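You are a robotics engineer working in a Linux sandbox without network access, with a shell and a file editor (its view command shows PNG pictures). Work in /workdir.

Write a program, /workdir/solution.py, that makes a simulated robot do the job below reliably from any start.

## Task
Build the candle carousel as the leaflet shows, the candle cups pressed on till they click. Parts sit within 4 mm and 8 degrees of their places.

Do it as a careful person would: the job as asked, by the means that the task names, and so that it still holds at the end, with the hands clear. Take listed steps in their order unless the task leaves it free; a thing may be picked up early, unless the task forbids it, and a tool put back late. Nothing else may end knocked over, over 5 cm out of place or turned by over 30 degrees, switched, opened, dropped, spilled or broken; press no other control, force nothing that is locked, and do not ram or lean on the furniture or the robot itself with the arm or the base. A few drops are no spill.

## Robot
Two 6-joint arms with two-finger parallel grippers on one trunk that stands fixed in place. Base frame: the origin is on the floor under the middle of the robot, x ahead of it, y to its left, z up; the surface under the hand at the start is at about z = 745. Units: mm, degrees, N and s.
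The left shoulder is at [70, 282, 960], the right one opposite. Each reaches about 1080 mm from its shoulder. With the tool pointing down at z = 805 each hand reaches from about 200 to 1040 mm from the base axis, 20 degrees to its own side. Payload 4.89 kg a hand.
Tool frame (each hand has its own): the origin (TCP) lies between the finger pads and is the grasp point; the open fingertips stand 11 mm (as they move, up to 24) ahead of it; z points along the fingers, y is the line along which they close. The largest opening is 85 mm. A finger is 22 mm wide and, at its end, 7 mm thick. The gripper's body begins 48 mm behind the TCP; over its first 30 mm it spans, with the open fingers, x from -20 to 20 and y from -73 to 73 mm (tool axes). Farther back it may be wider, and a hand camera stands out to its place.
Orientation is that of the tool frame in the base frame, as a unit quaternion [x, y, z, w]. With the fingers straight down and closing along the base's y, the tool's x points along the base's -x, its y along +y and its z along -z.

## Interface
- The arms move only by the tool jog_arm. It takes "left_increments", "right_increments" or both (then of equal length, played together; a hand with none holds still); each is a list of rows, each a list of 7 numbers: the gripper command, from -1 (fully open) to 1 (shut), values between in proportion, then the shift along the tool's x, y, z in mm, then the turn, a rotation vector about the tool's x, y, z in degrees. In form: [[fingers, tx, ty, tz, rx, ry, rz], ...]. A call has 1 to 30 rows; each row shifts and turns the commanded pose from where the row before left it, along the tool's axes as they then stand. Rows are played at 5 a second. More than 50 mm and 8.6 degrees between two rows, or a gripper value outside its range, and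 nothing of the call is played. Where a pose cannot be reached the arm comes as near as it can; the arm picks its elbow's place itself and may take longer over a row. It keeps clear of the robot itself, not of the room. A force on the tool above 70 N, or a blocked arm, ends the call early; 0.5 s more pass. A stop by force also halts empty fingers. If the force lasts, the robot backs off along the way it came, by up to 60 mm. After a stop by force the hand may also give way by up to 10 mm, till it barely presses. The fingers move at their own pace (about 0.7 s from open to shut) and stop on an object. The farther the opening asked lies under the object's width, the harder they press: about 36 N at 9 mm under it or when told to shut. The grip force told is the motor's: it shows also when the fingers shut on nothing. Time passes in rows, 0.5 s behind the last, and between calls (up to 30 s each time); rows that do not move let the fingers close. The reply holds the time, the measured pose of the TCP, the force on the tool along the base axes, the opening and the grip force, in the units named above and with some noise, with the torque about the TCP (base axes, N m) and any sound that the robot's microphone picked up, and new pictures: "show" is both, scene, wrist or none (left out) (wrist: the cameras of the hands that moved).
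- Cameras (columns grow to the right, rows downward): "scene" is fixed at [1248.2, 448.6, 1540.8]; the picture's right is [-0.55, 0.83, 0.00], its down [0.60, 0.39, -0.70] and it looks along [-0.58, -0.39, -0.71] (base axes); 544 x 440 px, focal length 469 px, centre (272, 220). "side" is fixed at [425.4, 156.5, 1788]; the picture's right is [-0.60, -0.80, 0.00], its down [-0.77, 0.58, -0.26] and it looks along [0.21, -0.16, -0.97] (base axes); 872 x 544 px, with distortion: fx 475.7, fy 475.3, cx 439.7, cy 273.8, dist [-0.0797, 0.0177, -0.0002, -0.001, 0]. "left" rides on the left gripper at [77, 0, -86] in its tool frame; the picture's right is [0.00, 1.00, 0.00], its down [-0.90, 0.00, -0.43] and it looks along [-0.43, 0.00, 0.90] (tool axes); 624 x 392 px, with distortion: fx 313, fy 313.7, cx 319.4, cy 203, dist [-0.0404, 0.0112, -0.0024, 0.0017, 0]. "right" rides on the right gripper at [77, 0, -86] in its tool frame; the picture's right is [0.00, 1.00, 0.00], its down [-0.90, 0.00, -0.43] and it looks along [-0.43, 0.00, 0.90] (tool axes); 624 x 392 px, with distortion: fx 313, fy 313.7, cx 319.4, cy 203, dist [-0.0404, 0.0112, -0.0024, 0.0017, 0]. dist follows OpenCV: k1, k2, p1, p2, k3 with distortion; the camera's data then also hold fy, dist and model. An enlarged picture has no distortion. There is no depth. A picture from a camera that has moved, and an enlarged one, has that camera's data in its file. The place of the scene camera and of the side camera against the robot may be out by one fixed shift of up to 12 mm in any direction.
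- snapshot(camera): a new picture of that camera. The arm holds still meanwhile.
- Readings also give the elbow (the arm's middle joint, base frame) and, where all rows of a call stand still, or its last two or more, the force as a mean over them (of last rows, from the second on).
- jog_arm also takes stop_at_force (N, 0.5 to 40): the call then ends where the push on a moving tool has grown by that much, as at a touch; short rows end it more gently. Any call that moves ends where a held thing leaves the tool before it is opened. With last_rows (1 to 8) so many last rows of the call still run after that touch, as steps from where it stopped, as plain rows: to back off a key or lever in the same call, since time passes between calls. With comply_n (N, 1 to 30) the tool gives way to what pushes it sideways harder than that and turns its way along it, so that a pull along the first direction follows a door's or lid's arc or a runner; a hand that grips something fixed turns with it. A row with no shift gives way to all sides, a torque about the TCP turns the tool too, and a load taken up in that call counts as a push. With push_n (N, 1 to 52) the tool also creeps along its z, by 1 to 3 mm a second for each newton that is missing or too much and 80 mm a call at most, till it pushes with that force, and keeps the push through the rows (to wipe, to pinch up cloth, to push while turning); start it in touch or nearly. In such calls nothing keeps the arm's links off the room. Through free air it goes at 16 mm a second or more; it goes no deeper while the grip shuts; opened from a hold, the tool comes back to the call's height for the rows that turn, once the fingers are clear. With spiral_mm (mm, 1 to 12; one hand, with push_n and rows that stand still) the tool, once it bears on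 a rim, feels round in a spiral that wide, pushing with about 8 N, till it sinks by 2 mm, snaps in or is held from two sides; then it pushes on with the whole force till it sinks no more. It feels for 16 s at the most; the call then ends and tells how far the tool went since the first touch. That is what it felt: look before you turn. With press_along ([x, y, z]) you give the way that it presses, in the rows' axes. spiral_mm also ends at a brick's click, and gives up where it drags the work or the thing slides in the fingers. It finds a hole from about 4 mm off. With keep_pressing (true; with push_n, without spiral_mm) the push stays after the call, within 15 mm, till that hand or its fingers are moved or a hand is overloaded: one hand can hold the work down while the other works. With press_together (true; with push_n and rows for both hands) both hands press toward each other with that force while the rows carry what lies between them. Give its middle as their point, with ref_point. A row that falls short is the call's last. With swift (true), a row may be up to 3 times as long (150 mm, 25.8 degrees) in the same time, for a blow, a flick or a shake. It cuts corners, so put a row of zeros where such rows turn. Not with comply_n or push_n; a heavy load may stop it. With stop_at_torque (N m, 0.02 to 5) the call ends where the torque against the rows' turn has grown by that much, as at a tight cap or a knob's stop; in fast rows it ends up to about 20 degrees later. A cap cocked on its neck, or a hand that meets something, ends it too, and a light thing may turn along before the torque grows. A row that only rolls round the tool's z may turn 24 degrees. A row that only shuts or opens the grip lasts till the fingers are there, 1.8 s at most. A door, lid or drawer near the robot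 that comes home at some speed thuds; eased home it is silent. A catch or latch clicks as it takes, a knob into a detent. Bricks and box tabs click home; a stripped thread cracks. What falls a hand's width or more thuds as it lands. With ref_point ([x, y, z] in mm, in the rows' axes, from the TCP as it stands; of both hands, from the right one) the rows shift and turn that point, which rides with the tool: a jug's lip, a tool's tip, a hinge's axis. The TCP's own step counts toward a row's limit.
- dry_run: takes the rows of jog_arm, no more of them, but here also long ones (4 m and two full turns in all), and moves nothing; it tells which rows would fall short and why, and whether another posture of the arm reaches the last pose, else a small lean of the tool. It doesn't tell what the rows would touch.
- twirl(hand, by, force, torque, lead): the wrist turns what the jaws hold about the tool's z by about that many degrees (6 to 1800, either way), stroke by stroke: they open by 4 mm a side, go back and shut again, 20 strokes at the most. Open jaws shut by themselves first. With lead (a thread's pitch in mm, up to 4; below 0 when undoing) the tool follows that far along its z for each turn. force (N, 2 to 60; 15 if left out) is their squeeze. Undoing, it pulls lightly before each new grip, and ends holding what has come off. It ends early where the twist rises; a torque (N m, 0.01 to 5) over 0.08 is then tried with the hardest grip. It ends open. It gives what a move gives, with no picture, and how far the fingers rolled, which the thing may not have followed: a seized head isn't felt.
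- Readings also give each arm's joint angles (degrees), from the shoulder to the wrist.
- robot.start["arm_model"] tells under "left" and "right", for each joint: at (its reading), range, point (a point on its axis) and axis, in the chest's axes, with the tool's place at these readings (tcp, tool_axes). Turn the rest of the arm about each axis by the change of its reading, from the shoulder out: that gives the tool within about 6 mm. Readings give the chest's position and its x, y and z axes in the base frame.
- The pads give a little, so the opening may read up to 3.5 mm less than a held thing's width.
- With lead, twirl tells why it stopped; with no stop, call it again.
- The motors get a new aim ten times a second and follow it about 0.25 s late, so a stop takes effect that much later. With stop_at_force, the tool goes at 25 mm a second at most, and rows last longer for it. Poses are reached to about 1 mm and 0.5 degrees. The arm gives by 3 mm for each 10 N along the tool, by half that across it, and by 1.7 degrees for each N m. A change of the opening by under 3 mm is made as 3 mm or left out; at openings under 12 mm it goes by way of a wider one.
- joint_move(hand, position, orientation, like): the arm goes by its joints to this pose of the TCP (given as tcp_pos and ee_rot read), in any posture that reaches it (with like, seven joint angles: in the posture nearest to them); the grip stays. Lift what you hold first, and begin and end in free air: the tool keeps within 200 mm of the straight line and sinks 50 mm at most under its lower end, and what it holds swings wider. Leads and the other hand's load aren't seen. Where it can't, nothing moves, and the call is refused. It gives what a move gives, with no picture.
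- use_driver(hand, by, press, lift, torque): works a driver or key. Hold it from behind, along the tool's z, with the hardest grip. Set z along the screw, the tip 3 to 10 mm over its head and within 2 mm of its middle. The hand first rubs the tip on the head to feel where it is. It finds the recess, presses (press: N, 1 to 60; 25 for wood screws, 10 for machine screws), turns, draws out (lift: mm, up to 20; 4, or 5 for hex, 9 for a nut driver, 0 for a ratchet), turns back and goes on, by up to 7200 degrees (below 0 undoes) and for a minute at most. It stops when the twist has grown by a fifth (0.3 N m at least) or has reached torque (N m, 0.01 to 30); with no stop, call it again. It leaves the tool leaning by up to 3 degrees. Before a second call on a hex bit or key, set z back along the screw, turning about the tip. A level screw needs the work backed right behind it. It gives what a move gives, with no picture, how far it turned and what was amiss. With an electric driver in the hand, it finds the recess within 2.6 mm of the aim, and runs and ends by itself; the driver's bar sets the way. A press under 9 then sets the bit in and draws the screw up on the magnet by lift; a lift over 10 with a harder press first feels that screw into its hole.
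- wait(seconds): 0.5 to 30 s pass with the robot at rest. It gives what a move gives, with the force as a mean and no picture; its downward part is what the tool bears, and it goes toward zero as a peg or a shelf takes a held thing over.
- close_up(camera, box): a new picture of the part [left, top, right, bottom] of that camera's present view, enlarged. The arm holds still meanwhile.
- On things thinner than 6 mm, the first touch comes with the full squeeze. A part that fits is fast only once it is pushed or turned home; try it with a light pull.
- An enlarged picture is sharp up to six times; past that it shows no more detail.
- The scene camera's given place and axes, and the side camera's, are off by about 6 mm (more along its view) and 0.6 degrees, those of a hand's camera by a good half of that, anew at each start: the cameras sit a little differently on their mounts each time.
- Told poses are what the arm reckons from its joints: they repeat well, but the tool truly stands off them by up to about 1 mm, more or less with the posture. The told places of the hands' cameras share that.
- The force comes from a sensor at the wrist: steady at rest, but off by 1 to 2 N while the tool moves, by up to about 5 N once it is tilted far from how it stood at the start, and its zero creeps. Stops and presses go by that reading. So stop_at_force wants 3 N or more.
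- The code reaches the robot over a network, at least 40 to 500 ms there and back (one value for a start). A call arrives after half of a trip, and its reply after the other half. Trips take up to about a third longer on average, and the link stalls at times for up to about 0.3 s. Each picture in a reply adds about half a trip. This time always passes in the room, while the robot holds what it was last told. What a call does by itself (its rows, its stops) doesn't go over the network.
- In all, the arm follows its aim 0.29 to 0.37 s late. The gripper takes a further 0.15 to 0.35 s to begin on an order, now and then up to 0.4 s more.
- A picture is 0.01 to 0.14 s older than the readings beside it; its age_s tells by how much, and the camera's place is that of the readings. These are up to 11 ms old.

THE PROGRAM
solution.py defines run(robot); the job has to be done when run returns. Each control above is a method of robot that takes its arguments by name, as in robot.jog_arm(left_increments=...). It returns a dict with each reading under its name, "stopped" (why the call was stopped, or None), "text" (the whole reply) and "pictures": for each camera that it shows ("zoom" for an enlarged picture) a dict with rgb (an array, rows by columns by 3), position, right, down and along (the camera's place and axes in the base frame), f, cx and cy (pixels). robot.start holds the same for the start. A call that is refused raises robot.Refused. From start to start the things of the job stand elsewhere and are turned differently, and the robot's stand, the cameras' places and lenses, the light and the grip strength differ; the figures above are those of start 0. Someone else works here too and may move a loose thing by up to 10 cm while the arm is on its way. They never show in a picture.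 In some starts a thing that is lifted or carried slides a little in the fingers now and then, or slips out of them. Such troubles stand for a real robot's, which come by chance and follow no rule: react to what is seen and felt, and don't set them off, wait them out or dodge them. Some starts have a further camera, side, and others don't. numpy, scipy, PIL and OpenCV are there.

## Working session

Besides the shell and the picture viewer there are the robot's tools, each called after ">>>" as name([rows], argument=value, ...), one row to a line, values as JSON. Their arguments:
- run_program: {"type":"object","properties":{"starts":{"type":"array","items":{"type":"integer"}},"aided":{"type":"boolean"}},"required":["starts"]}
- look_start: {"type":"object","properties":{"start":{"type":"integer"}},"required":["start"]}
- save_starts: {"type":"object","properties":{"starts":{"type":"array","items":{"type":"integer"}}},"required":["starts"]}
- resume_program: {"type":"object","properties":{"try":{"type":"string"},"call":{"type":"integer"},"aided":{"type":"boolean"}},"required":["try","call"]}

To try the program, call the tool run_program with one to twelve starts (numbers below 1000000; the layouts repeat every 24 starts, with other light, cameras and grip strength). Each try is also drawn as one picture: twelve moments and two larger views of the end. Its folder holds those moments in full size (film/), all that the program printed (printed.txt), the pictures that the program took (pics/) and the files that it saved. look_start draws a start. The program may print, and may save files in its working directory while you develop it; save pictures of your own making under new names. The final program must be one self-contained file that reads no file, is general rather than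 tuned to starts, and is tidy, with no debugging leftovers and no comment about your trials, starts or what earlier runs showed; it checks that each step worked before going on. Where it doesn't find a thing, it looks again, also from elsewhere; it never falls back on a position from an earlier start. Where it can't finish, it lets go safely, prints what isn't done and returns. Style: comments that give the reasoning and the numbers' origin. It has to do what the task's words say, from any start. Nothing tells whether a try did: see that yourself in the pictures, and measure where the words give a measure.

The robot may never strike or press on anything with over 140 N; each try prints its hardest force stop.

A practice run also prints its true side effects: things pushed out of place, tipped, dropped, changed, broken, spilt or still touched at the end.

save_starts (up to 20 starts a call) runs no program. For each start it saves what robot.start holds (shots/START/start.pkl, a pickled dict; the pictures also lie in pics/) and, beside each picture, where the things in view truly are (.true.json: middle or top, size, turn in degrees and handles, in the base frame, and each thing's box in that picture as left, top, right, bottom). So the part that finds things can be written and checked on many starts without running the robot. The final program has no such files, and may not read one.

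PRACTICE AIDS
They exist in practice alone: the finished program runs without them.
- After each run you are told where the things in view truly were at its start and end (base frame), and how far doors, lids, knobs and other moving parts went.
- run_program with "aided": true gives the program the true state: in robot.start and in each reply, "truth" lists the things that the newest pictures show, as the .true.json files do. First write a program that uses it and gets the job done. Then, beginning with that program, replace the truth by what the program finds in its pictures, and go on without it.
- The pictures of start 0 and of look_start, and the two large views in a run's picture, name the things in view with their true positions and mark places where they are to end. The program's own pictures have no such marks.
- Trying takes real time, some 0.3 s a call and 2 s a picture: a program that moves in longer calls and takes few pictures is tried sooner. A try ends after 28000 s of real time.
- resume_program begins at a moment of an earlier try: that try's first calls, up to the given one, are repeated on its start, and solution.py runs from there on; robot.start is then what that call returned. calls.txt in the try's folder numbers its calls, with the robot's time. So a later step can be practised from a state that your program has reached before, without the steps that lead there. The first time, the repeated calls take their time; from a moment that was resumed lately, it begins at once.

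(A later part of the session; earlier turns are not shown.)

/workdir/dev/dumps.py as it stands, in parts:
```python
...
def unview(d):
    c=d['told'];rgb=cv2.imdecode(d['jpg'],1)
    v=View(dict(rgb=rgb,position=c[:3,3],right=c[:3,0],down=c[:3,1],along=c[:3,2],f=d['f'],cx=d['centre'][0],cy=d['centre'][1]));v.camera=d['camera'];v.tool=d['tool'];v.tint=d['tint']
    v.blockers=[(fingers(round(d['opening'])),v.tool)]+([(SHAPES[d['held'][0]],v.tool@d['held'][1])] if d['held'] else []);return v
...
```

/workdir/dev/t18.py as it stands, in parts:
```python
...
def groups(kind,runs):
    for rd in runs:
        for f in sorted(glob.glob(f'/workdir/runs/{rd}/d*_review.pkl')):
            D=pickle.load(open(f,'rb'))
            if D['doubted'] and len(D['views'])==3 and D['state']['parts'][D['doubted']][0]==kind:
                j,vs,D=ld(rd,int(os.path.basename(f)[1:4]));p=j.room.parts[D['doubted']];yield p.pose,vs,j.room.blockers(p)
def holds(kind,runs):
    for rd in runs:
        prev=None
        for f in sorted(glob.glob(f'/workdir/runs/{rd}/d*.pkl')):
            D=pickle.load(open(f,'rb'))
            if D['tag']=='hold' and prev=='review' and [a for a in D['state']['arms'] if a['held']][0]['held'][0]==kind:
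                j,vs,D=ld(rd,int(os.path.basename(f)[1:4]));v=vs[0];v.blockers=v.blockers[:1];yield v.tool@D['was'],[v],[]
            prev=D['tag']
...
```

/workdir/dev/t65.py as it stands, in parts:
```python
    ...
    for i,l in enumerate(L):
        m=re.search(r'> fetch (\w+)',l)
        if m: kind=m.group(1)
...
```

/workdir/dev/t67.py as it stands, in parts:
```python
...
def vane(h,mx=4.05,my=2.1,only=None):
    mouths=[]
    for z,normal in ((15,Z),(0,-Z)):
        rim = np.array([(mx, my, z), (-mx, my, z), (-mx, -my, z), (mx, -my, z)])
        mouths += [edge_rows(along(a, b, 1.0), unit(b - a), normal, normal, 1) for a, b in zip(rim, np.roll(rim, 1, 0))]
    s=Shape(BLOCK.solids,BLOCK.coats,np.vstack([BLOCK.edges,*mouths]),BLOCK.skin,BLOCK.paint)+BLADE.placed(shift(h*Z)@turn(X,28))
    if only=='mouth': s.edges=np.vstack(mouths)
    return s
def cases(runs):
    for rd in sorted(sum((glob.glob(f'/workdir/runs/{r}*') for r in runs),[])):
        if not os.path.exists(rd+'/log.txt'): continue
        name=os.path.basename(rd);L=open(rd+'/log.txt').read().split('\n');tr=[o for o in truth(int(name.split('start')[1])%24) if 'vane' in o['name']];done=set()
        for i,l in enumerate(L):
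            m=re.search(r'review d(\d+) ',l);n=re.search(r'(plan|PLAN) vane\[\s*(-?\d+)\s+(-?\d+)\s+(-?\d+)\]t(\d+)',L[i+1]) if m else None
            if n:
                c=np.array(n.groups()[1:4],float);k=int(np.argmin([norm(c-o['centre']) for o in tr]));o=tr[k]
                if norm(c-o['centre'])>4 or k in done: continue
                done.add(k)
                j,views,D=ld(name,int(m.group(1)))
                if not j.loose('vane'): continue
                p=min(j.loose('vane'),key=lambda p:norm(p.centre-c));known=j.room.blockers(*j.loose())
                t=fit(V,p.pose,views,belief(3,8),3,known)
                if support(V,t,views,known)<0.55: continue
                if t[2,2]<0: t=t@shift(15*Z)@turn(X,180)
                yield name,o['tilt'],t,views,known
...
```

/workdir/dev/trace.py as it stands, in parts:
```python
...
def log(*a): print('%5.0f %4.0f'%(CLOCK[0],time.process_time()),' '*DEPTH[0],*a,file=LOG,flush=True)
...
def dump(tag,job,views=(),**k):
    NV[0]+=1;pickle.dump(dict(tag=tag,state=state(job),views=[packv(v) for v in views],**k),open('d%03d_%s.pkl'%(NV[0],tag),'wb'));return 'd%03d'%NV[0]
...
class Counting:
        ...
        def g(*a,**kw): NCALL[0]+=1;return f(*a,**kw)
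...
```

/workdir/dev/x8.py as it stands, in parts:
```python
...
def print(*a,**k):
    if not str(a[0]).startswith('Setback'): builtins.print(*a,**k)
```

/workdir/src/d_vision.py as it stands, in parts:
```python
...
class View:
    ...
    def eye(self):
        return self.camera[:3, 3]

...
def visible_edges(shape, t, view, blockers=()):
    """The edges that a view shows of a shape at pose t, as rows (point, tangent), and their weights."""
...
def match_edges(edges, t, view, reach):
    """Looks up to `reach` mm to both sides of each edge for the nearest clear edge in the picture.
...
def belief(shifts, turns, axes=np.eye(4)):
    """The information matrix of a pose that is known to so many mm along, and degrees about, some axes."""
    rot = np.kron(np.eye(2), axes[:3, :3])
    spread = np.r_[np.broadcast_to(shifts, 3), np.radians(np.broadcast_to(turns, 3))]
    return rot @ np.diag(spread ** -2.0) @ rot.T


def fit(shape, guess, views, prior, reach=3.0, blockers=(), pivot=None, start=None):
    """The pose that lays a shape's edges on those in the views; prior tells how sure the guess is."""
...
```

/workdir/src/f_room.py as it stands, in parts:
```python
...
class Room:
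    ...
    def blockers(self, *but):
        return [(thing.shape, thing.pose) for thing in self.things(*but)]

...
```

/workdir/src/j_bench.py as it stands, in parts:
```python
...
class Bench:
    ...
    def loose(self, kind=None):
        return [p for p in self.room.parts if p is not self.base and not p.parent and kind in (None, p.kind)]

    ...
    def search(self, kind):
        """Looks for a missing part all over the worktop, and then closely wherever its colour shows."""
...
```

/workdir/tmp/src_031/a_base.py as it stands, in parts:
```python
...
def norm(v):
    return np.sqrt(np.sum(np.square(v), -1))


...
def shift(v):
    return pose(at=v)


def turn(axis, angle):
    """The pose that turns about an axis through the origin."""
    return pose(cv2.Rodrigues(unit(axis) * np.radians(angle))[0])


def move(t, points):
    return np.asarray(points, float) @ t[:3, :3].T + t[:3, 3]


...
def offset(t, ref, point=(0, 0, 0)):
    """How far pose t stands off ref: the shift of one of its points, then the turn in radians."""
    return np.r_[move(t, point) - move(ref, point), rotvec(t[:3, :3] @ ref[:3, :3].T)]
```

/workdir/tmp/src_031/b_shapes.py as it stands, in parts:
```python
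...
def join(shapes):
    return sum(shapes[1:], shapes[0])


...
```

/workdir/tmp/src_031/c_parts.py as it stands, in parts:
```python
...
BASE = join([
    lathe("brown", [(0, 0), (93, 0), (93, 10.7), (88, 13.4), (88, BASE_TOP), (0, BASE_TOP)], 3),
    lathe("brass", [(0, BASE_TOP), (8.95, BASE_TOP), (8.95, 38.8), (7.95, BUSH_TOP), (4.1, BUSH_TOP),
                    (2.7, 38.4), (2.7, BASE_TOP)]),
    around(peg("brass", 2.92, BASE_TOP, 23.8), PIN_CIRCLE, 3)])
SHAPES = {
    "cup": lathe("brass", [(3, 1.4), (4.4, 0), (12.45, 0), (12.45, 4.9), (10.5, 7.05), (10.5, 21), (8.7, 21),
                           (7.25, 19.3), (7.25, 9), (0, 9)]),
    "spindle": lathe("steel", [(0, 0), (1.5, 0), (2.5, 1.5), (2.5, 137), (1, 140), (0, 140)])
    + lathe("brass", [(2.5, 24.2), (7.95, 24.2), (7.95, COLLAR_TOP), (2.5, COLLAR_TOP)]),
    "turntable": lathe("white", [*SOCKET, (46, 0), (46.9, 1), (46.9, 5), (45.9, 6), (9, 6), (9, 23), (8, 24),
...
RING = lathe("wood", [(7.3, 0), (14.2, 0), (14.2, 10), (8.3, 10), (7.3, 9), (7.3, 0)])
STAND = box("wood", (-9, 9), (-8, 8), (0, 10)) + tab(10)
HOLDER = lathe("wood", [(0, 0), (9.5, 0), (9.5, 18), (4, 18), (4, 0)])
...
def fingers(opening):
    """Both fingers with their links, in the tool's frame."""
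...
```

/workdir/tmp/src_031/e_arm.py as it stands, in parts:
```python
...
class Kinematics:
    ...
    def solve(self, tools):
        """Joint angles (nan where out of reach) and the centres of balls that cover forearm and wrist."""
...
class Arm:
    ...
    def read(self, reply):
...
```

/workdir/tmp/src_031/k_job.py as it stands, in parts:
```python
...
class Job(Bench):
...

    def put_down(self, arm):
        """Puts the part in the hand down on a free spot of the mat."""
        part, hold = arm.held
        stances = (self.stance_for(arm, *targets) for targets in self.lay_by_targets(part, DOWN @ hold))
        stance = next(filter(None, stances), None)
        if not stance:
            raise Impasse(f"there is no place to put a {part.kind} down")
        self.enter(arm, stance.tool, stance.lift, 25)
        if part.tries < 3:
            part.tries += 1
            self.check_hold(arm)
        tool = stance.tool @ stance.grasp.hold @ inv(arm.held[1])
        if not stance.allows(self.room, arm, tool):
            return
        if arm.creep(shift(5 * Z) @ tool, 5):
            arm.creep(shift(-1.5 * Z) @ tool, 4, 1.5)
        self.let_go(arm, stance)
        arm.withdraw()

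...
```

View /workdir/tmp/a.png

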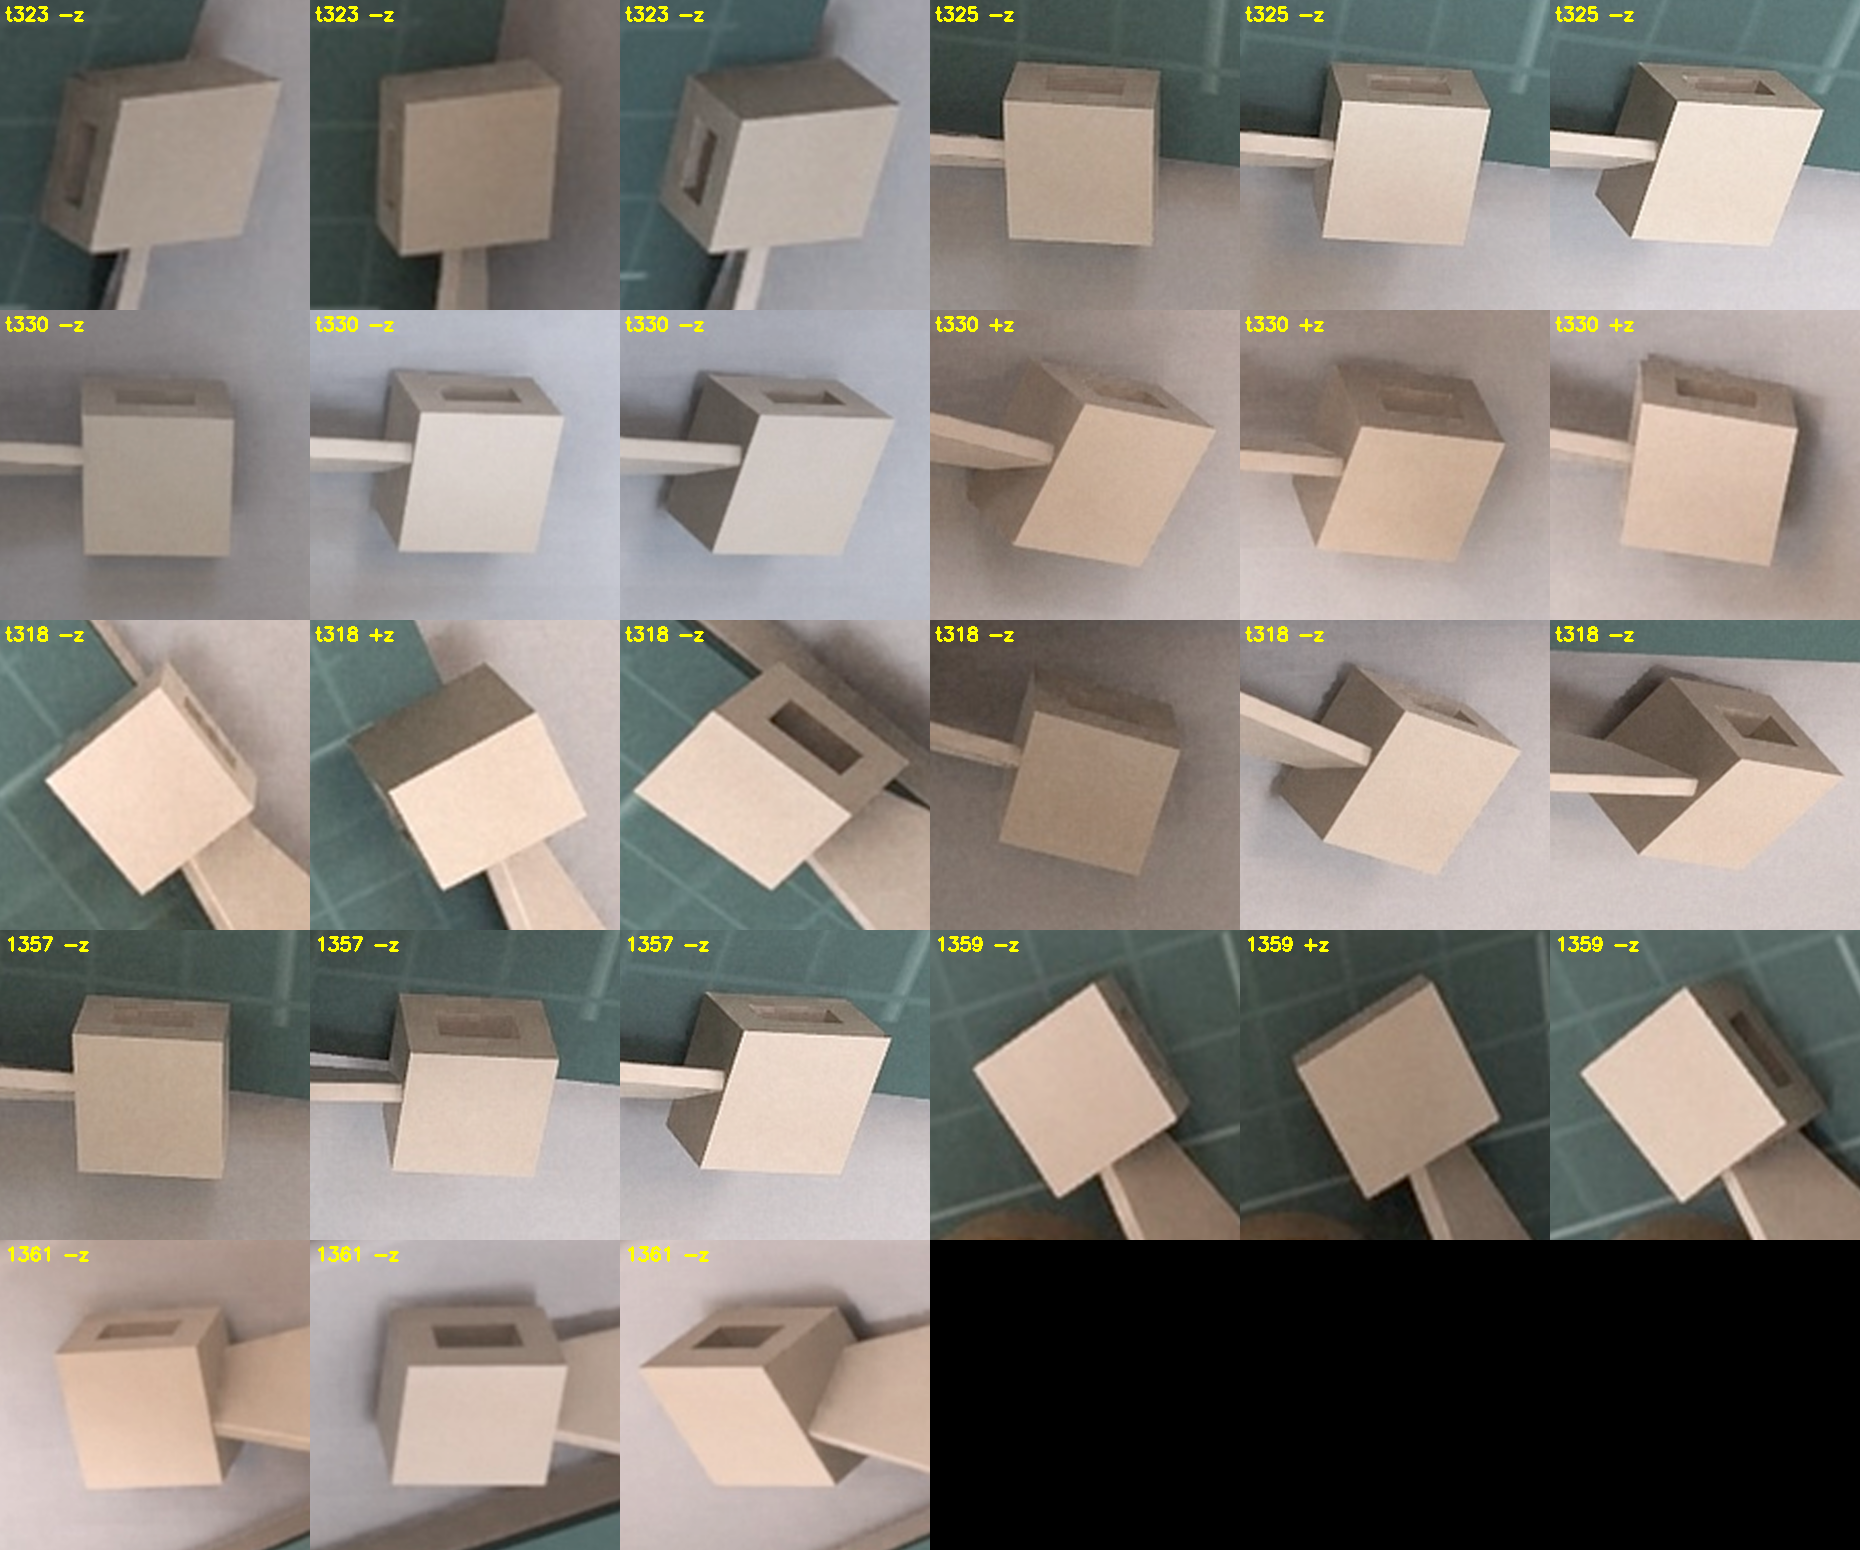

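```bash
cd /workdir/dev; export OMP_NUM_THREADS=1 OPENBLAS_NUM_THREADS=1; cat > t68.py <<'E'
# caches the known-tilt vane cases
from t67 import *
out=[]
for name,tilt,t,views,known in cases(['026','027','028','029','030','031']):
    vs=[]
    for v in views:
        vs.append(dict(jpg=cv2.imencode('.jpg',v.rgb,[cv2.IMWRITE_JPEG_QUALITY,98])[1],camera=v.camera,told=v.told,f=v.f,centre=v.centre,tool=v.tool,tint=v.tint,opening=24,held=None))
    near=[(k,tt) for k,tt in [(next((n for n,s in {**SHAPES,'RING':RING,'STAND':STAND,'HOLDER':HOLDER,'BASE':BASE}.items() if s is sh)),tt) for sh,tt in known]]
    out.append((name,tilt,t,vs,near))
pickle.dump(out,open('/workdir/tmp/vanes.pkl','wb'));print(len(out))
E
python3 t68.py
cat > t69.py <<'E'
from t67 import *
ALL={**SHAPES,'RING':RING,'STAND':STAND,'HOLDER':HOLDER,'BASE':BASE}
def load():
    for name,tilt,t,vs,near in pickle.load(open('/workdir/tmp/vanes.pkl','rb')):
        yield name,tilt,t,[unview(v) for v in vs],[(ALL[k],tt) for k,tt in near]
P75=vane(7.5)
def rise(t,views,known,xmax=70,rot=1.0,reach=.9,soft=.25,cre=1,sh=P75):
    res=[]
    for view in views:
        own=fit(sh,t,[view],belief(1,rot),0.69,known)
        e,w=visible_edges(sh,own,view,known);k=e[:,0]<xmax;e,w=e[k],w[k]
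        if len(e)<10: continue
        w=np.where(w<1,w*cre,w)
        p,across,miss,clear=match_edges(e,own,view,reach)
        rows=np.c_[(e[:,0]>7.56)*(across@own[:3,2]),across,np.cross(p-own[:3,3],across)]
        prior=np.zeros((7,7));prior[1:,1:]=belief(1,rot);prior[0,0]=1e-3;x=np.zeros(7);g0=np.r_[0,belief(1,rot)@offset(t,own)]
        for it in range(5):
            ww=w*clear**2/(1+((miss-rows@x)/(soft*(2 if it==0 else 1)))**2)*0.15/0.15**2
            H=prior+rows.T@(rows*ww[:,None]);x=np.linalg.solve(H,g0+rows.T@(ww*miss))
        res.append((x[0],inv(H)[0,0]**.5))
    res=np.array(res).reshape(-1,2);w=res[:,1]**-2
    return (w@res[:,0])/(w.sum()+1e-6),(w.sum()+1e-6)**-.5,res
if __name__=='__main__':
    C=[c for c in load() if not 70<c[1]<110]
    for kw in [{},dict(xmax=30),dict(xmax=20),dict(rot=.4),dict(rot=.4,xmax=30),dict(cre=.3),dict(cre=2),dict(soft=.15)]:
        r=np.array([[*rise(*c[2:],**kw)[:2],c[1]] for c in C]);up=r[:,2]<90;m=r[up,0]
        print(kw,'n',up.sum(),'mean %.2f sd %.2f'%(m.mean(),m.std()),'pct',np.percentile(m,[0,1,5,25,50]),'sigma',np.percentile(r[up,1],[10,50,90]),'z',np.percentile(m/r[up,1],[0,1,5]),'flipped',r[~up,0],flush=True)
E
python3 t69.py
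```

```text
281
{} n 264 mean 0.39 sd 0.20 pct [-0.41 -0.28 -0.09  0.34  0.45] sigma [0.12 0.18 0.38] z [-0.93 -0.56 -0.21] flipped [-0.44 -0.36 -0.39]
{'xmax': 30} n 264 mean 0.41 sd 0.34 pct [-2.58 -0.47 -0.06  0.37  0.49] sigma [0.15 0.23 0.53] z [-2.14 -0.73 -0.13] flipped [-0.4  -0.38 -0.33]
{'xmax': 20} n 264 mean 0.41 sd 0.40 pct [-3.73 -0.35  0.03  0.4   0.48] sigma [0.15 0.24 0.57] z [-2.54 -0.48  0.04] flipped [-0.38 -0.36 -0.32]
{'rot': 0.4} n 264 mean 0.40 sd 0.17 pct [-0.24 -0.2   0.02  0.37  0.46] sigma [0.11 0.16 0.32] z [-1.09 -0.52  0.09] flipped [-0.2  -0.21 -0.18]
{'rot': 0.4, 'xmax': 30} n 264 mean 0.42 sd 0.31 pct [-2.55 -0.37  0.03  0.4   0.48] sigma [0.12 0.18 0.43] z [-2.31 -0.64  0.08] flipped [-0.2  -0.22 -0.17]
{'cre': 0.3} n 264 mean 0.39 sd 0.26 pct [-0.54 -0.48 -0.19  0.32  0.46] sigma [0.13 0.2  0.4 ] z [-1.69 -1.03 -0.38] flipped [-0.36 -0.37 -0.35]
{'cre': 2} n 264 mean 0.39 sd 0.13 pct [-0.14 -0.09  0.13  0.34  0.42] sigma [0.1  0.16 0.36] z [-0.31 -0.17  0.33] flipped [-0.48 -0.4  -0.44]
{'soft': 0.15} n 264 mean 0.39 sd 0.19 pct [-0.49 -0.3  -0.02  0.35  0.45] sigma [0.12 0.19 0.4 ] z [-1.04 -0.66 -0.04] flipped [-0.45 -0.36 -0.39]
```

```bash
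cd /workdir/dev; export OMP_NUM_THREADS=1 OPENBLAS_NUM_THREADS=1; cat > t70.py <<'E'
from t69 import *
for rd in sorted(sum((glob.glob(f'/workdir/runs/{r}_*') for r in sys.argv[1:]),[])):
    out=[];name=os.path.basename(rd);L=open(rd+'/log.txt').read().split('\n');kind=None;holds=[]
    calls=[l.split() for l in open(rd+'/calls.txt')];cu=[int(c[0]) for c in calls if c[-1]=='close_up']
    for i,l in enumerate(L):
        m=re.search(r' hold .* d(\d+)',l)
        if m: holds.append(int(m.group(1)))
        m=re.search(r'verified vane\[\s*(-?\d+)\s+(-?\d+)\s+(-?\d+)',l);n=re.search(r'> fetch \w+ d(\d+) call (\d+)',L[i+1]) if m else None
        if n:
            j,_,D=ld(name,int(n.group(1)));c=np.array(m.groups(),float)
            p=min(j.room.parts,key=lambda p:norm(p.centre-c)+99*(p.kind!='vane'))
            ks=[k for k,x in enumerate(cu) if x<=int(n.group(2))][-2:]
            views=[mk(pic(rd,k),j.active,j.active.opening) for k in ks];known=j.room.blockers(p)
            t=fit(V,p.pose,views,belief(3,8),2,known)
            r=rise(t,views,known,cre=2)
            j,v,D=ld(name,holds[-2]);a=j.active;v[0].blockers=[(fingers(round(a.opening)-2),v[0].tool)]
            h=rise(v[0].tool@a.held[1],v,(),cre=2)
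            out.append('%s%+.2f/%.2f h%+.1f/%.1f'%('**'*int(r[0]<.15),*r[:2],*h[:2]))
    print(name[9:],' | '.join(out),flush=True)
E
(python3 t70.py 029 > /tmp/o1 2>&1 &) ; python3 t70.py 030 031; cat /tmp/o1
```

```text
313 +0.62/0.26 h+0.6/1.1 | +0.75/0.23 h+0.5/1.0 | +0.45/0.22 h+0.5/1.0 | +0.49/0.20 h+0.7/1.2 | +0.45/0.23 h+0.9/1.1 | +0.45/0.22 h-0.2/0.6
314 +0.63/0.26 h+0.7/1.2 | +0.46/0.26 h+0.7/1.0 | +0.58/0.26 h-0.0/0.6 | +0.45/0.20 h+0.5/1.1 | +0.47/0.19 h+0.8/1.1 | +0.41/0.23 h+0.2/0.6
315 +0.74/0.27 h+0.5/0.2 | +0.36/0.26 h+0.7/1.1 | +0.46/0.22 h+0.7/1.2 | +0.51/0.27 h+0.5/0.2 | +0.63/0.25 h+0.6/1.5 | +0.44/0.24 h+0.5/1.2
317 +0.86/0.30 h+0.8/1.2 | +0.56/0.29 h+0.4/0.2 | +0.32/0.29 h+0.8/1.1 | +0.58/0.19 h+0.5/0.3 | +0.65/0.26 h+0.5/1.3 | +0.44/0.23 h+0.7/0.6
318 +0.39/0.21 h-0.0/0.6 | +0.47/0.20 h+0.6/1.0 | +0.62/0.25 h+0.6/1.1 | +0.48/0.25 h-0.3/0.9 | +0.44/0.21 h+0.5/0.2 | +0.35/0.26 h+0.1/0.6
319 +0.78/0.28 h+0.6/1.0 | +0.51/0.26 h+0.6/1.0 | +0.50/0.19 h+0.5/0.2 | +0.45/0.22 h+0.4/0.2 | +0.55/0.27 h+0.4/1.1 | +0.48/0.23 h-0.1/31.6
321 +0.41/0.22 h+0.3/1.3 | +0.85/0.30 h+0.5/0.2 | +0.70/0.26 h+0.7/1.0 | +0.48/0.24 h+0.6/1.0 | +0.40/0.22 h+0.4/0.2 | +0.42/0.25 h+0.5/0.2
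322 +0.42/0.27 h+0.6/1.1 | +0.38/0.28 h+0.7/1.0 | +0.35/0.18 h+0.5/0.2 | +0.39/0.32 h+0.6/1.0 | +0.45/0.24 h+0.5/0.2 | +0.54/0.31 h+0.6/1.1
324 +0.63/0.27 h+0.8/1.0 | +0.71/0.25 h+0.5/0.2 | +0.49/0.21 h+0.4/0.2 | +0.66/0.25 h+0.6/1.4 | +0.44/0.24 h+0.4/0.3 | +0.38/0.24 h+0.7/1.1
326 +0.79/0.26 h+0.7/1.1 | +0.64/0.25 h+0.5/1.0 | +0.46/0.22 h+0.2/1.3 | +0.41/0.24 h+0.3/1.2 | +0.48/0.22 h+0.3/1.1 | +0.40/0.22 h-0.2/0.6
1344 +0.49/0.25 h+0.6/1.2 | +0.44/0.32 h+0.5/0.3 | **-0.33/0.27 h+0.4/1.0 | +0.52/0.22 h+0.6/1.1 | +0.43/0.25 h+0.7/0.6 | +0.44/0.23 h+0.4/0.4
1351 +0.73/0.26 h+0.9/1.1 | +0.53/0.29 h+0.5/0.3 | +0.32/0.29 h+0.9/1.0 | +0.78/0.26 h+0.5/0.2 | +0.44/0.24 h+0.7/1.3 | +0.56/0.30 h-0.4/0.6
1353 +0.43/0.23 h+0.1/1.7 | +0.63/0.25 h+0.6/1.0 | +0.84/0.27 h+0.5/0.2 | +0.49/0.22 h+0.6/1.0 | +0.62/0.25 h+0.5/0.2 | +0.39/0.24 h+0.5/0.2
1355 +0.33/0.32 h+0.4/1.0 | +0.49/0.25 h+0.5/0.3 | +0.32/0.19 h+0.5/1.0 | +0.40/0.21 h+0.8/1.3 | +0.43/0.23 h+0.3/0.6 | +0.50/0.25 h+0.4/0.2
1357 +0.52/0.24 h+0.7/1.0 | +0.60/0.24 h-0.6/1.0 | +0.44/0.21 h+0.4/0.2 | +0.40/0.18 h+0.5/1.2 | +0.52/0.19 h+0.4/0.6 | +0.39/0.22 h+0.2/1.4
1359 +0.66/0.26 h+0.7/1.0 | +0.46/0.27 h+0.7/1.1 | +0.48/0.22 h+0.6/1.1 | +0.62/0.25 h+0.7/1.2 | +0.40/0.22 h+0.8/1.2 | +0.45/0.22 h+0.5/0.2
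1360 +0.69/0.28 h+0.7/1.1 | +0.47/0.25 h+0.7/1.0 | +0.47/0.22 h+0.6/1.1 | +0.49/0.24 h-0.9/1.0 | +0.48/0.22 h+0.7/1.1 | +0.38/0.23 h+0.4/0.3
1361 +0.52/0.30 h+0.5/0.2 | +0.57/0.26 h+0.7/1.2 | +0.40/0.25 h+0.6/1.2 | +0.50/0.19 h+0.3/1.0 | +0.47/0.23 h+0.7/1.1 | +0.46/0.26 h+0.7/0.6
1364 
1365 +0.57/0.25 h+0.7/1.0 | +0.75/0.25 h+0.7/1.1 | +0.30/0.20 h+0.5/1.0 | +0.64/0.19 h+0.5/0.2 | +0.43/0.22 h+0.4/1.0 | +0.38/0.23 h+0.5/0.2
312 +0.77/0.26 h+0.6/1.2 | +0.40/0.23 h+0.4/0.2 | **-0.13/0.27 h+0.3/1.0 | +0.54/0.25 h+0.5/1.1 | +0.53/0.18 h+0.1/0.6 | +0.37/0.23 h+0.9/0.6
316 +0.68/0.26 h+0.7/1.0 | **+0.13/0.26 h+0.6/1.0 | +0.43/0.21 h+0.5/0.2 | +0.40/0.18 h+0.6/1.0 | +0.43/0.27 h+0.5/0.2 | +0.37/0.24 h+0.6/1.2
320 +0.47/0.26 h+0.7/1.2 | +0.45/0.26 h+0.6/1.0 | +0.47/0.21 h+0.3/1.1 | +0.38/0.21 h+0.5/0.9 | +0.41/0.17 h+0.5/0.2 | +0.40/0.22 h+0.5/0.2
323 +0.84/0.28 h+0.7/1.1 | +0.45/0.23 h+0.5/0.3 | +0.56/0.27 h+0.7/1.0 | +0.55/0.25 h+0.2/1.3 | **-0.46/0.23 h+0.0/1.2 | +0.45/0.22 h+0.5/0.6
325 +0.72/0.26 h+0.8/1.2 | +0.45/0.22 h+0.5/0.2 | +0.48/0.21 h+0.1/1.0 | +0.51/0.26 h+0.5/1.0 | +0.39/0.21 h-0.0/0.6 | +0.39/0.21 h+0.7/1.2
328 +0.43/0.26 h+0.6/1.1 | +0.65/0.24 h+0.4/1.0 | +0.45/0.20 h+0.5/1.0 | +0.40/0.18 h-0.7/0.9 | +0.49/0.22 h+0.4/1.1 | +0.43/0.23 h+0.4/0.3
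330 +0.58/0.27 h+0.5/1.0 | **-0.13/0.22 h+0.1/1.0 | +0.50/0.23 h+0.6/1.1 | +0.39/0.24 h+0.1/1.4 | +0.40/0.22 h+0.5/1.3 | +0.54/0.19 h+0.4/1.5
331 +0.79/0.26 h+0.5/1.1 | +0.44/0.24 h+0.5/0.2 | +0.40/0.18 h+0.5/0.3 | +0.53/0.28 h+0.2/0.6 | +0.36/0.23 h+0.4/0.2 | +0.43/0.21 h+0.7/1.1
334 +0.55/0.26 h+0.5/1.0 | +0.52/0.25 h+0.7/1.0 | +0.40/0.24 h+0.8/1.0 | +0.37/0.18 h+0.5/0.2 | +0.51/0.26 h+0.5/0.6 | +0.41/0.22 h+0.7/1.0
335 +0.48/0.29 h+0.7/1.2 | +0.46/0.20 h+0.2/0.3 | +0.59/0.29 h+0.8/1.0 | +0.37/0.22 h+0.7/1.0 | +0.53/0.19 h+0.3/0.5 | +0.47/0.23 h+0.5/1.4
```

```bash
cd /workdir/dev; export OMP_NUM_THREADS=1 OPENBLAS_NUM_THREADS=1; cat > t71.py <<'E'
# every regrasp of a vane: roll before (as believed / by the estimator), roll at release, roll found afterwards
from t69 import *
def roll(t): return np.degrees(np.arctan2(t[2,1],t[2,2]))
def pitch(t): return np.degrees(np.arcsin(t[2,0]))
def look(name,L,i):
    n=re.search(r'(plan|PLAN) vane\[\s*(-?\d+)\s+(-?\d+)\s+(-?\d+)\]t(\d+)',L[i]);c=np.array(n.groups()[1:4],float)
    for k in range(i,0,-1):
        m=re.search(r'review d(\d+)',L[k])
        if m: break
    j,views,D=ld(name,int(m.group(1)))
    for k in range(i,len(L)):
        m=re.search(r' hold .* d(\d+)',L[k])
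        if m: break
    t=ld(name,int(m.group(1)))[0].active.held[0].pose;known=j.room.blockers(*j.loose())
    r=rise(t,views,known,cre=2)
    return 'roll %4.0f p%3.0f (%+.2f/%.2f)'%(roll(t),pitch(t),*r[:2])
for rd in sorted(sum((glob.glob(f'/workdir/runs/{r}_*') for r in sys.argv[1:]),[])):
    name=os.path.basename(rd);L=open(rd+'/log.txt').read().split('\n');kind=None;lastplan=None
    for i,l in enumerate(L):
        m=re.search(r'> fetch (\w+)',l)
        if m: kind=m.group(1)
        if ' plan vane' in l: lastplan=i
        if '> put_down' in l and kind=='vane':
          try:
            nf=next(k for k in range(i,len(L)) if '> fetch' in L[k] or '> put_down' in L[k] and k>i)
            if 'put_down' in L[nf]: continue
            j=ld(name,int(re.search(r'd(\d+)',L[nf]).group(1)))[0];t=j.room.parts[-1].pose
            h=[x for x in L[i:nf] if ' hold ' in x];sup=re.search(r'sup ([\d.]+)',h[-1]).group(1) if h else '-'
            np_=next(k for k in range(nf,len(L)) if ' plan vane' in L[k])
            low=move(t,V.corners)[:,2].min()-j.room.mat[2,3]
            print(name[4:],look(name,L,lastplan),'ROUGH'*('ROUGH' in L[lastplan]),'-> released roll %4.0f p%3.0f gap %.0f sup %s ->'%(roll(t),pitch(t),low,sup),look(name,L,np_),'d %.0f'%norm(np.array(re.search(r'vane\[\s*(-?\d+)\s+(-?\d+)',L[np_]).groups(),float)-move(t,V.middle)[:2]),flush=True)
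          except Exception as e: print(name,i,repr(e))
E
(python3 t71.py 026 027 029 > /tmp/o1 2>&1 &) ; python3 t71.py 030 031; sleep 10; cat /tmp/o1
```

```text
start313 roll  -55 p -4 (+0.46/0.08) ROUGH -> released roll  -27 p -8 gap -1 sup 0.95 -> roll  -26 p -8 (+0.33/0.23) d 173
start313 roll  -26 p -9 (-0.16/0.48) ROUGH -> released roll    0 p  0 gap -0 sup 0.87 -> roll  -25 p -8 (+0.52/0.23) d 3
start313 roll  -25 p -8 (+0.17/0.62) ROUGH -> released roll  -27 p -8 gap 0 sup 0.92 -> roll  -26 p -8 (+0.07/0.31) d 0
start314 roll   -1 p -4 (+0.25/0.25) ROUGH -> released roll  -27 p -8 gap 0 sup 0.92 -> roll  -26 p -8 (+0.21/0.38) d 1
start314 roll  -25 p-18 (+0.59/0.38)  -> released roll  -27 p -8 gap 0 sup 0.88 -> roll  -25 p -8 (+0.35/0.34) d 1
start314 roll  -25 p -8 (+0.35/0.34)  -> released roll  -27 p -8 gap -0 sup 0.87 -> roll  -26 p -9 (+0.32/0.34) d 0
start314 roll  -26 p -9 (+0.32/0.34)  -> released roll  -27 p -8 gap 0 sup 0.87 -> roll  -26 p -8 (+0.39/0.34) d 0
start315 roll  -29 p-18 (+0.37/0.12) ROUGH -> released roll    0 p -0 gap 1 sup 0.96 -> roll  163 p -8 (+1.30/0.40) d 3
start315 roll  163 p -8 (+1.30/0.40) ROUGH -> released roll   90 p -0 gap -1 sup 0.75 -> roll  -27 p -8 (+0.25/0.28) d 10
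start319 roll  -31 p-11 (+0.41/0.10) ROUGH -> released roll   -0 p -0 gap 0 sup 0.92 -> roll  -26 p -8 (+0.44/0.25) d 4
start324 roll  -36 p-17 (+0.42/0.14)  -> released roll  -27 p -8 gap -1 sup 0.85 -> roll  -26 p -9 (+0.48/0.27) d 1
start326 roll  -50 p -3 (+0.43/0.15) ROUGH -> released roll  -27 p -8 gap 0 sup 0.96 -> roll  -24 p -8 (-0.10/0.38) d 1
start1344 roll  -28 p -9 (-0.44/0.13) ROUGH -> released roll  -27 p -8 gap 8 sup 0.31 -> roll  -26 p -8 (-0.14/0.39) d 21
start1351 roll  -29 p-11 (+0.39/0.11) ROUGH -> released roll  -48 p  0 gap 10 sup 0.19 -> roll  -27 p -8 (+0.34/0.23) d 6
start1355 roll  -90 p -2 (+0.39/0.12) ROUGH -> released roll  -48 p  0 gap 7 sup 0.96 -> roll  -27 p -8 (+0.30/0.18) d 3
start1357 roll  -90 p  1 (+0.47/0.09)  -> released roll  -48 p -0 gap 5 sup 0.94 -> roll  -39 p -7 (+0.90/0.19) d 0
start1357 roll  -26 p -8 (+0.44/0.15) ROUGH -> released roll  -27 p -8 gap -0 sup 0.92 -> roll  -26 p -9 (+0.23/0.29) d 126
start1357 roll  -26 p -8 (+0.22/0.30)  -> released roll  -27 p -8 gap -0 sup 0.90 -> roll  -26 p -8 (+0.24/0.30) d 1
start1359 roll  -30 p-13 (+0.45/0.09) ROUGH -> released roll    0 p -0 gap 0 sup 0.96 -> roll  -26 p -8 (+0.31/0.24) d 4
start1359 roll  -90 p  9 (+0.56/0.09) ROUGH -> released roll  -48 p -0 gap 2 sup 0.87 -> roll  -26 p -8 (-0.02/0.45) d 4
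start1361 roll  -91 p  9 (+0.41/0.12) ROUGH -> released roll  -48 p -0 gap 0 sup 0.89 -> roll  -26 p -8 (+0.27/0.34) d 3
start1365 roll  -66 p  2 (+0.56/0.08) ROUGH -> released roll  -48 p -0 gap 9 sup 0.87 -> roll  -25 p -8 (+0.22/0.26) d 2
start1365 roll  -26 p -8 (+0.42/0.11) ROUGH -> released roll  -26 p -8 gap 1 sup - -> roll  -26 p -9 (+0.01/0.38) d 0
start288 roll  154 p -7 (+0.55/0.12) ROUGH -> released roll   90 p  0 gap -0 sup 0.88 -> roll  -26 p -8 (-0.21/0.32) d 9
start292 roll  -26 p -8 (+0.39/0.12) ROUGH -> released roll  -27 p -8 gap 0 sup 0.83 -> roll  -27 p -8 (+0.28/0.24) d 1
start294 roll  -90 p  9 (+0.48/0.10) ROUGH -> released roll  -48 p  0 gap -0 sup 0.79 -> roll  -26 p -8 (+0.49/0.22) d 9
start299 roll  -32 p-12 (+0.35/0.12) ROUGH -> released roll    0 p  0 gap 0 sup 0.98 -> roll  -26 p -8 (+0.46/0.25) d 4
start299 roll  -87 p  2 (+0.44/0.10) ROUGH -> released roll  -48 p  0 gap 5 sup 0.90 -> roll  -26 p -8 (+0.00/1000.00) d 5
start302 roll  -50 p -3 (+0.38/0.16) ROUGH -> released roll  -27 p -8 gap -0 sup 0.97 -> roll  -26 p -8 (+0.27/0.28) d 96
start303 roll  -30 p-13 (+0.42/0.10) ROUGH -> released roll  -27 p -8 gap 1 sup 0.92 -> roll  -27 p -8 (+0.31/0.40) d 1
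start303 roll  -26 p -8 (+0.48/0.09) ROUGH -> released roll   -0 p  0 gap 0 sup 0.84 -> roll  -26 p -8 (+0.18/0.30) d 4
start303 roll  -90 p  9 (+0.49/0.10)  -> released roll  -48 p  0 gap 2 sup 0.92 -> roll  -27 p -8 (+0.44/0.19) d 1
start309 roll  -89 p  9 (+0.50/0.09)  -> released roll  -48 p  0 gap 5 sup 0.93 -> roll  -26 p -8 (-0.16/0.44) d 1
start309 roll  -26 p -8 (+0.43/0.12) ROUGH -> released roll    0 p  0 gap 0 sup 0.77 -> roll  -22 p -8 (+0.61/0.32) d 3
start289 roll  -54 p -4 (+0.45/0.09) ROUGH -> released roll  -27 p -8 gap 1 sup 0.96 -> roll  -25 p -8 (+0.46/0.39) d 0
start289 roll  -26 p -8 (+0.33/0.30) ROUGH -> released roll   -0 p  0 gap -0 sup 0.82 -> roll  -26 p -9 (+0.25/0.34) d 4
start289 roll  -22 p -8 (+0.34/0.57) ROUGH -> released roll  -27 p -8 gap -0 sup 0.95 -> roll  -26 p -8 (-0.00/0.40) d 1
start290 roll   -0 p -3 (+0.53/0.15)  -> released roll  -27 p -8 gap 0 sup 0.88 -> roll  -25 p -8 (+0.53/0.38) d 1
start290 roll  -24 p-17 (+0.53/0.38)  -> released roll  -27 p -8 gap 0 sup 0.89 -> roll  -25 p -8 (+0.31/0.34) d 1
start290 roll  -25 p -8 (+0.31/0.34)  -> released roll  -27 p -8 gap 0 sup 0.89 -> roll  -26 p -8 (+0.29/0.35) d 1
start290 roll  -26 p -8 (+0.29/0.35)  -> released roll  -27 p -8 gap 0 sup 0.87 -> roll  -25 p -8 (+0.28/0.33) d 1
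start290 roll  -25 p -8 (+0.28/0.33)  -> released roll  -27 p -8 gap 1 sup 0.94 -> roll  -24 p -8 (+0.36/0.32) d 1
start291 roll  -29 p-18 (+0.37/0.12) ROUGH -> released roll   -0 p -0 gap 5 sup 0.96 -> roll  -25 p -8 (+0.43/0.28) d 4
start295 roll  -28 p-11 (+0.40/0.12) ROUGH -> released roll   -0 p  0 gap 1 sup 0.97 -> roll  -26 p -8 (+0.44/0.24) d 4
start305 roll  -90 p  8 (+0.33/0.12) ROUGH -> released roll  -48 p -0 gap 1 sup 0.92 -> roll  -26 p -8 (+0.39/0.33) d 5
start312 roll  153 p -8 (+0.55/0.13) ROUGH -> released roll   90 p  0 gap 0 sup 0.89 -> roll  -25 p -8 (-0.32/0.23) d 10
start316 roll  -26 p -8 (+0.44/0.13) ROUGH -> released roll  -27 p -8 gap -0 sup 0.82 -> roll  -26 p -8 (+0.35/0.30) d 2
start316 roll  -26 p -8 (+0.35/0.30)  -> released roll  -27 p -8 gap -0 sup 0.95 -> roll  -25 p -8 (+0.36/0.29) d 1
start316 roll  -25 p -8 (+0.36/0.29)  -> released roll  -27 p -8 gap -0 sup 0.84 -> roll  -26 p -8 (+0.35/0.31) d 0
start316 roll  -26 p -8 (+0.35/0.31)  -> released roll  -27 p -8 gap -0 sup 0.92 -> roll  -26 p -9 (+0.37/0.31) d 1
start316 roll  -26 p -9 (+0.37/0.31)  -> released roll  -27 p -8 gap 0 sup 0.94 -> roll  -25 p -8 (+0.22/0.27) d 0
start316 roll  -25 p -8 (+0.22/0.27)  -> released roll  -27 p -8 gap 1 sup 0.88 -> roll  -25 p -8 (+0.38/0.31) d 1
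start316 roll  -25 p -8 (+0.38/0.31)  -> released roll  -27 p -8 gap 0 sup 0.89 -> roll  -25 p -8 (+0.35/0.30) d 1
start316 roll  -25 p -8 (+0.35/0.30)  -> released roll  -27 p -8 gap 0 sup 0.87 -> roll  -25 p -8 (+0.30/0.30) d 1
start316 roll  -25 p -8 (+0.30/0.30)  -> released roll  -27 p -8 gap 0 sup 0.95 -> roll  -26 p -8 (+0.30/0.30) d 1
start323 roll  -32 p-12 (+0.31/0.12) ROUGH -> released roll    0 p  0 gap 0 sup 0.83 -> roll  -26 p -8 (+0.26/0.52) d 3
start323 roll  -90 p  1 (+0.55/0.11) ROUGH -> released roll  -48 p  0 gap 1 sup 0.97 -> roll  -25 p -8 (+0.41/0.13) d 3
start323 roll  155 p -7 (+0.57/0.11) ROUGH -> released roll   90 p  0 gap -1 sup 0.82 -> roll  -25 p -8 (-0.61/0.29) d 10
start325 roll  -89 p  1 (+0.52/0.09)  -> released roll  -48 p  0 gap 5 sup 0.95 -> roll  -26 p -2 (+0.39/0.13) d 2
start325 roll  -26 p -8 (+0.47/0.14) ROUGH -> released roll  -27 p -8 gap -0 sup 0.94 -> roll  -26 p -8 (+0.17/0.39) d 0
start330 roll   91 p  9 (+0.44/0.09) ROUGH -> released roll   30 p -0 gap 8 sup 0.86 -> roll  -25 p -8 (-0.43/0.17) d 26
start330 roll  -26 p -9 (-0.07/0.47) ROUGH -> released roll    0 p  0 gap 0 sup 0.85 -> roll  -25 p -9 (+0.01/0.42) d 3
start330 roll  -90 p  9 (+0.51/0.10)  -> released roll  -48 p  0 gap 6 sup 0.92 -> roll  -25 p -8 (+0.40/0.13) d 3
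start331 roll  -57 p -0 (+0.51/0.10) ROUGH -> released roll  -27 p -8 gap -1 sup 0.92 -> roll  -27 p -8 (+0.60/0.37) d 2
start335 roll  -48 p -4 (+0.46/0.10) ROUGH -> released roll  -48 p -0 gap -1 sup 0.90 -> roll  -26 p -8 (+0.39/0.32) d 4
start335 roll  -26 p -8 (+0.39/0.32)  -> released roll  -27 p -8 gap -1 sup 0.96 -> roll  -26 p -8 (+0.46/0.46) d 1
start335 roll  -26 p -8 (+0.46/0.46)  -> released roll  -27 p -8 gap 0 sup 0.91 -> roll  -26 p -9 (+0.43/0.46) d 2
```

```bash
cd /workdir/dev; export OMP_NUM_THREADS=1 OPENBLAS_NUM_THREADS=1; cat > t72.py <<'E'
# global calibration of the vane's shape
from t69 import *
S=vane(8);BL=inv(shift(8*Z)@turn(X,28));R=inv(BL)[:3,:3]
names='h pitch thick wroot wmid wtip len1 len2 bx by bz mx my slope'.split()
def disp(e):
    p=e[:,:3];b=(p[:,0]>7.56)[:,None];q=move(BL,p);sy=np.sign(q[:,1:2]);x=q[:,:1];mouth=((np.abs(p[:,0])<5)&(np.abs(p[:,1])<3))[:,None];blk=~b&~mouth
    f=np.clip((x-7.55)/46.35,0,1);side=x<54
    return [b*Z,b*np.cross(X,p-8*Z)/57.3,b*np.sign(q[:,2:])*R[:,2],b*side*sy*np.clip(1-2*f,0,1)*R[:,1],b*side*sy*(1-abs(2*f-1))*R[:,1],b*(x<58)*sy*np.clip(2*f-1,0,1)*R[:,1],
      b*(x>58)*(np.abs(q[:,1:2])>8.9)*X,b*(x>58)*(np.abs(q[:,1:2])<=8.9)*X,blk*(np.abs(p[:,:1])>7.5)*np.sign(p[:,:1])*X,blk*(np.abs(p[:,1:2])>5.5)*np.sign(p[:,1:2])*Y,~b*(np.abs(p[:,2:]-7.5)>7.45)*np.sign(p[:,2:]-7.5)*Z,
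      mouth*(np.abs(p[:,:1])>4)*np.sign(p[:,:1])*X,mouth*(np.abs(p[:,1:2])>2.05)*np.sign(p[:,1:2])*Y,b*(x-7.55)/58*Z]
n=len(names);HH=np.eye(n)*1.;G=np.zeros(n)
for name,tilt,t,views,known in load():
    if tilt>70: continue
    t=fit(S,t,views,belief(1,2),1,known)
    m=n+3+3*len(views);H=np.zeros((m,m));g=np.zeros(m);H[n:n+3,n:n+3]=np.eye(3)/np.radians(2)**2;H[n+3:,n+3:]=np.eye(m-n-3)/.5**2
    for k,view in enumerate(views):
        own=fit(S,t,[view],belief(1,.1),.69,known);e,w=visible_edges(S,own,view,known)
        if len(e)<10: continue
        p,ac,miss,clear=match_edges(e,own,view,.8);rows=np.zeros((len(e),m));loc=ac@own[:3,:3]
        rows[:,:n]=np.array([np.sum(d*loc,1) for d in disp(e)]).T;rows[:,n:n+3]=np.cross(p-move(own,S.middle),ac);rows[:,n+3+3*k:n+6+3*k]=ac
        ww=clear**2/(1+(miss/.35)**2)*.15/.15**2;H+=rows.T@(rows*ww[:,None]);g+=rows.T@(ww*miss)
    K=H[:n,n:]@inv(H[n:,n:]);HH+=H[:n,:n]-K@H[n:,:n];G+=g[:n]-K@g[n:]
x=np.linalg.solve(HH,G)
for a,b,c in zip(names,x,np.diag(inv(HH))**.5): print(a,'%+.2f +- %.2f'%(b,c))
E
python3 t72.py
```

```text
h +0.00 +- 0.01
pitch -0.19 +- 0.03
thick -0.15 +- 0.00
wroot -0.01 +- 0.01
wmid +0.01 +- 0.00
wtip -0.13 +- 0.01
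len1 +0.02 +- 0.01
len2 +0.10 +- 0.01
bx +0.02 +- 0.00
by +0.04 +- 0.00
bz +0.05 +- 0.01
mx +0.08 +- 0.01
my +0.00 +- 0.00
slope +0.03 +- 0.03
```

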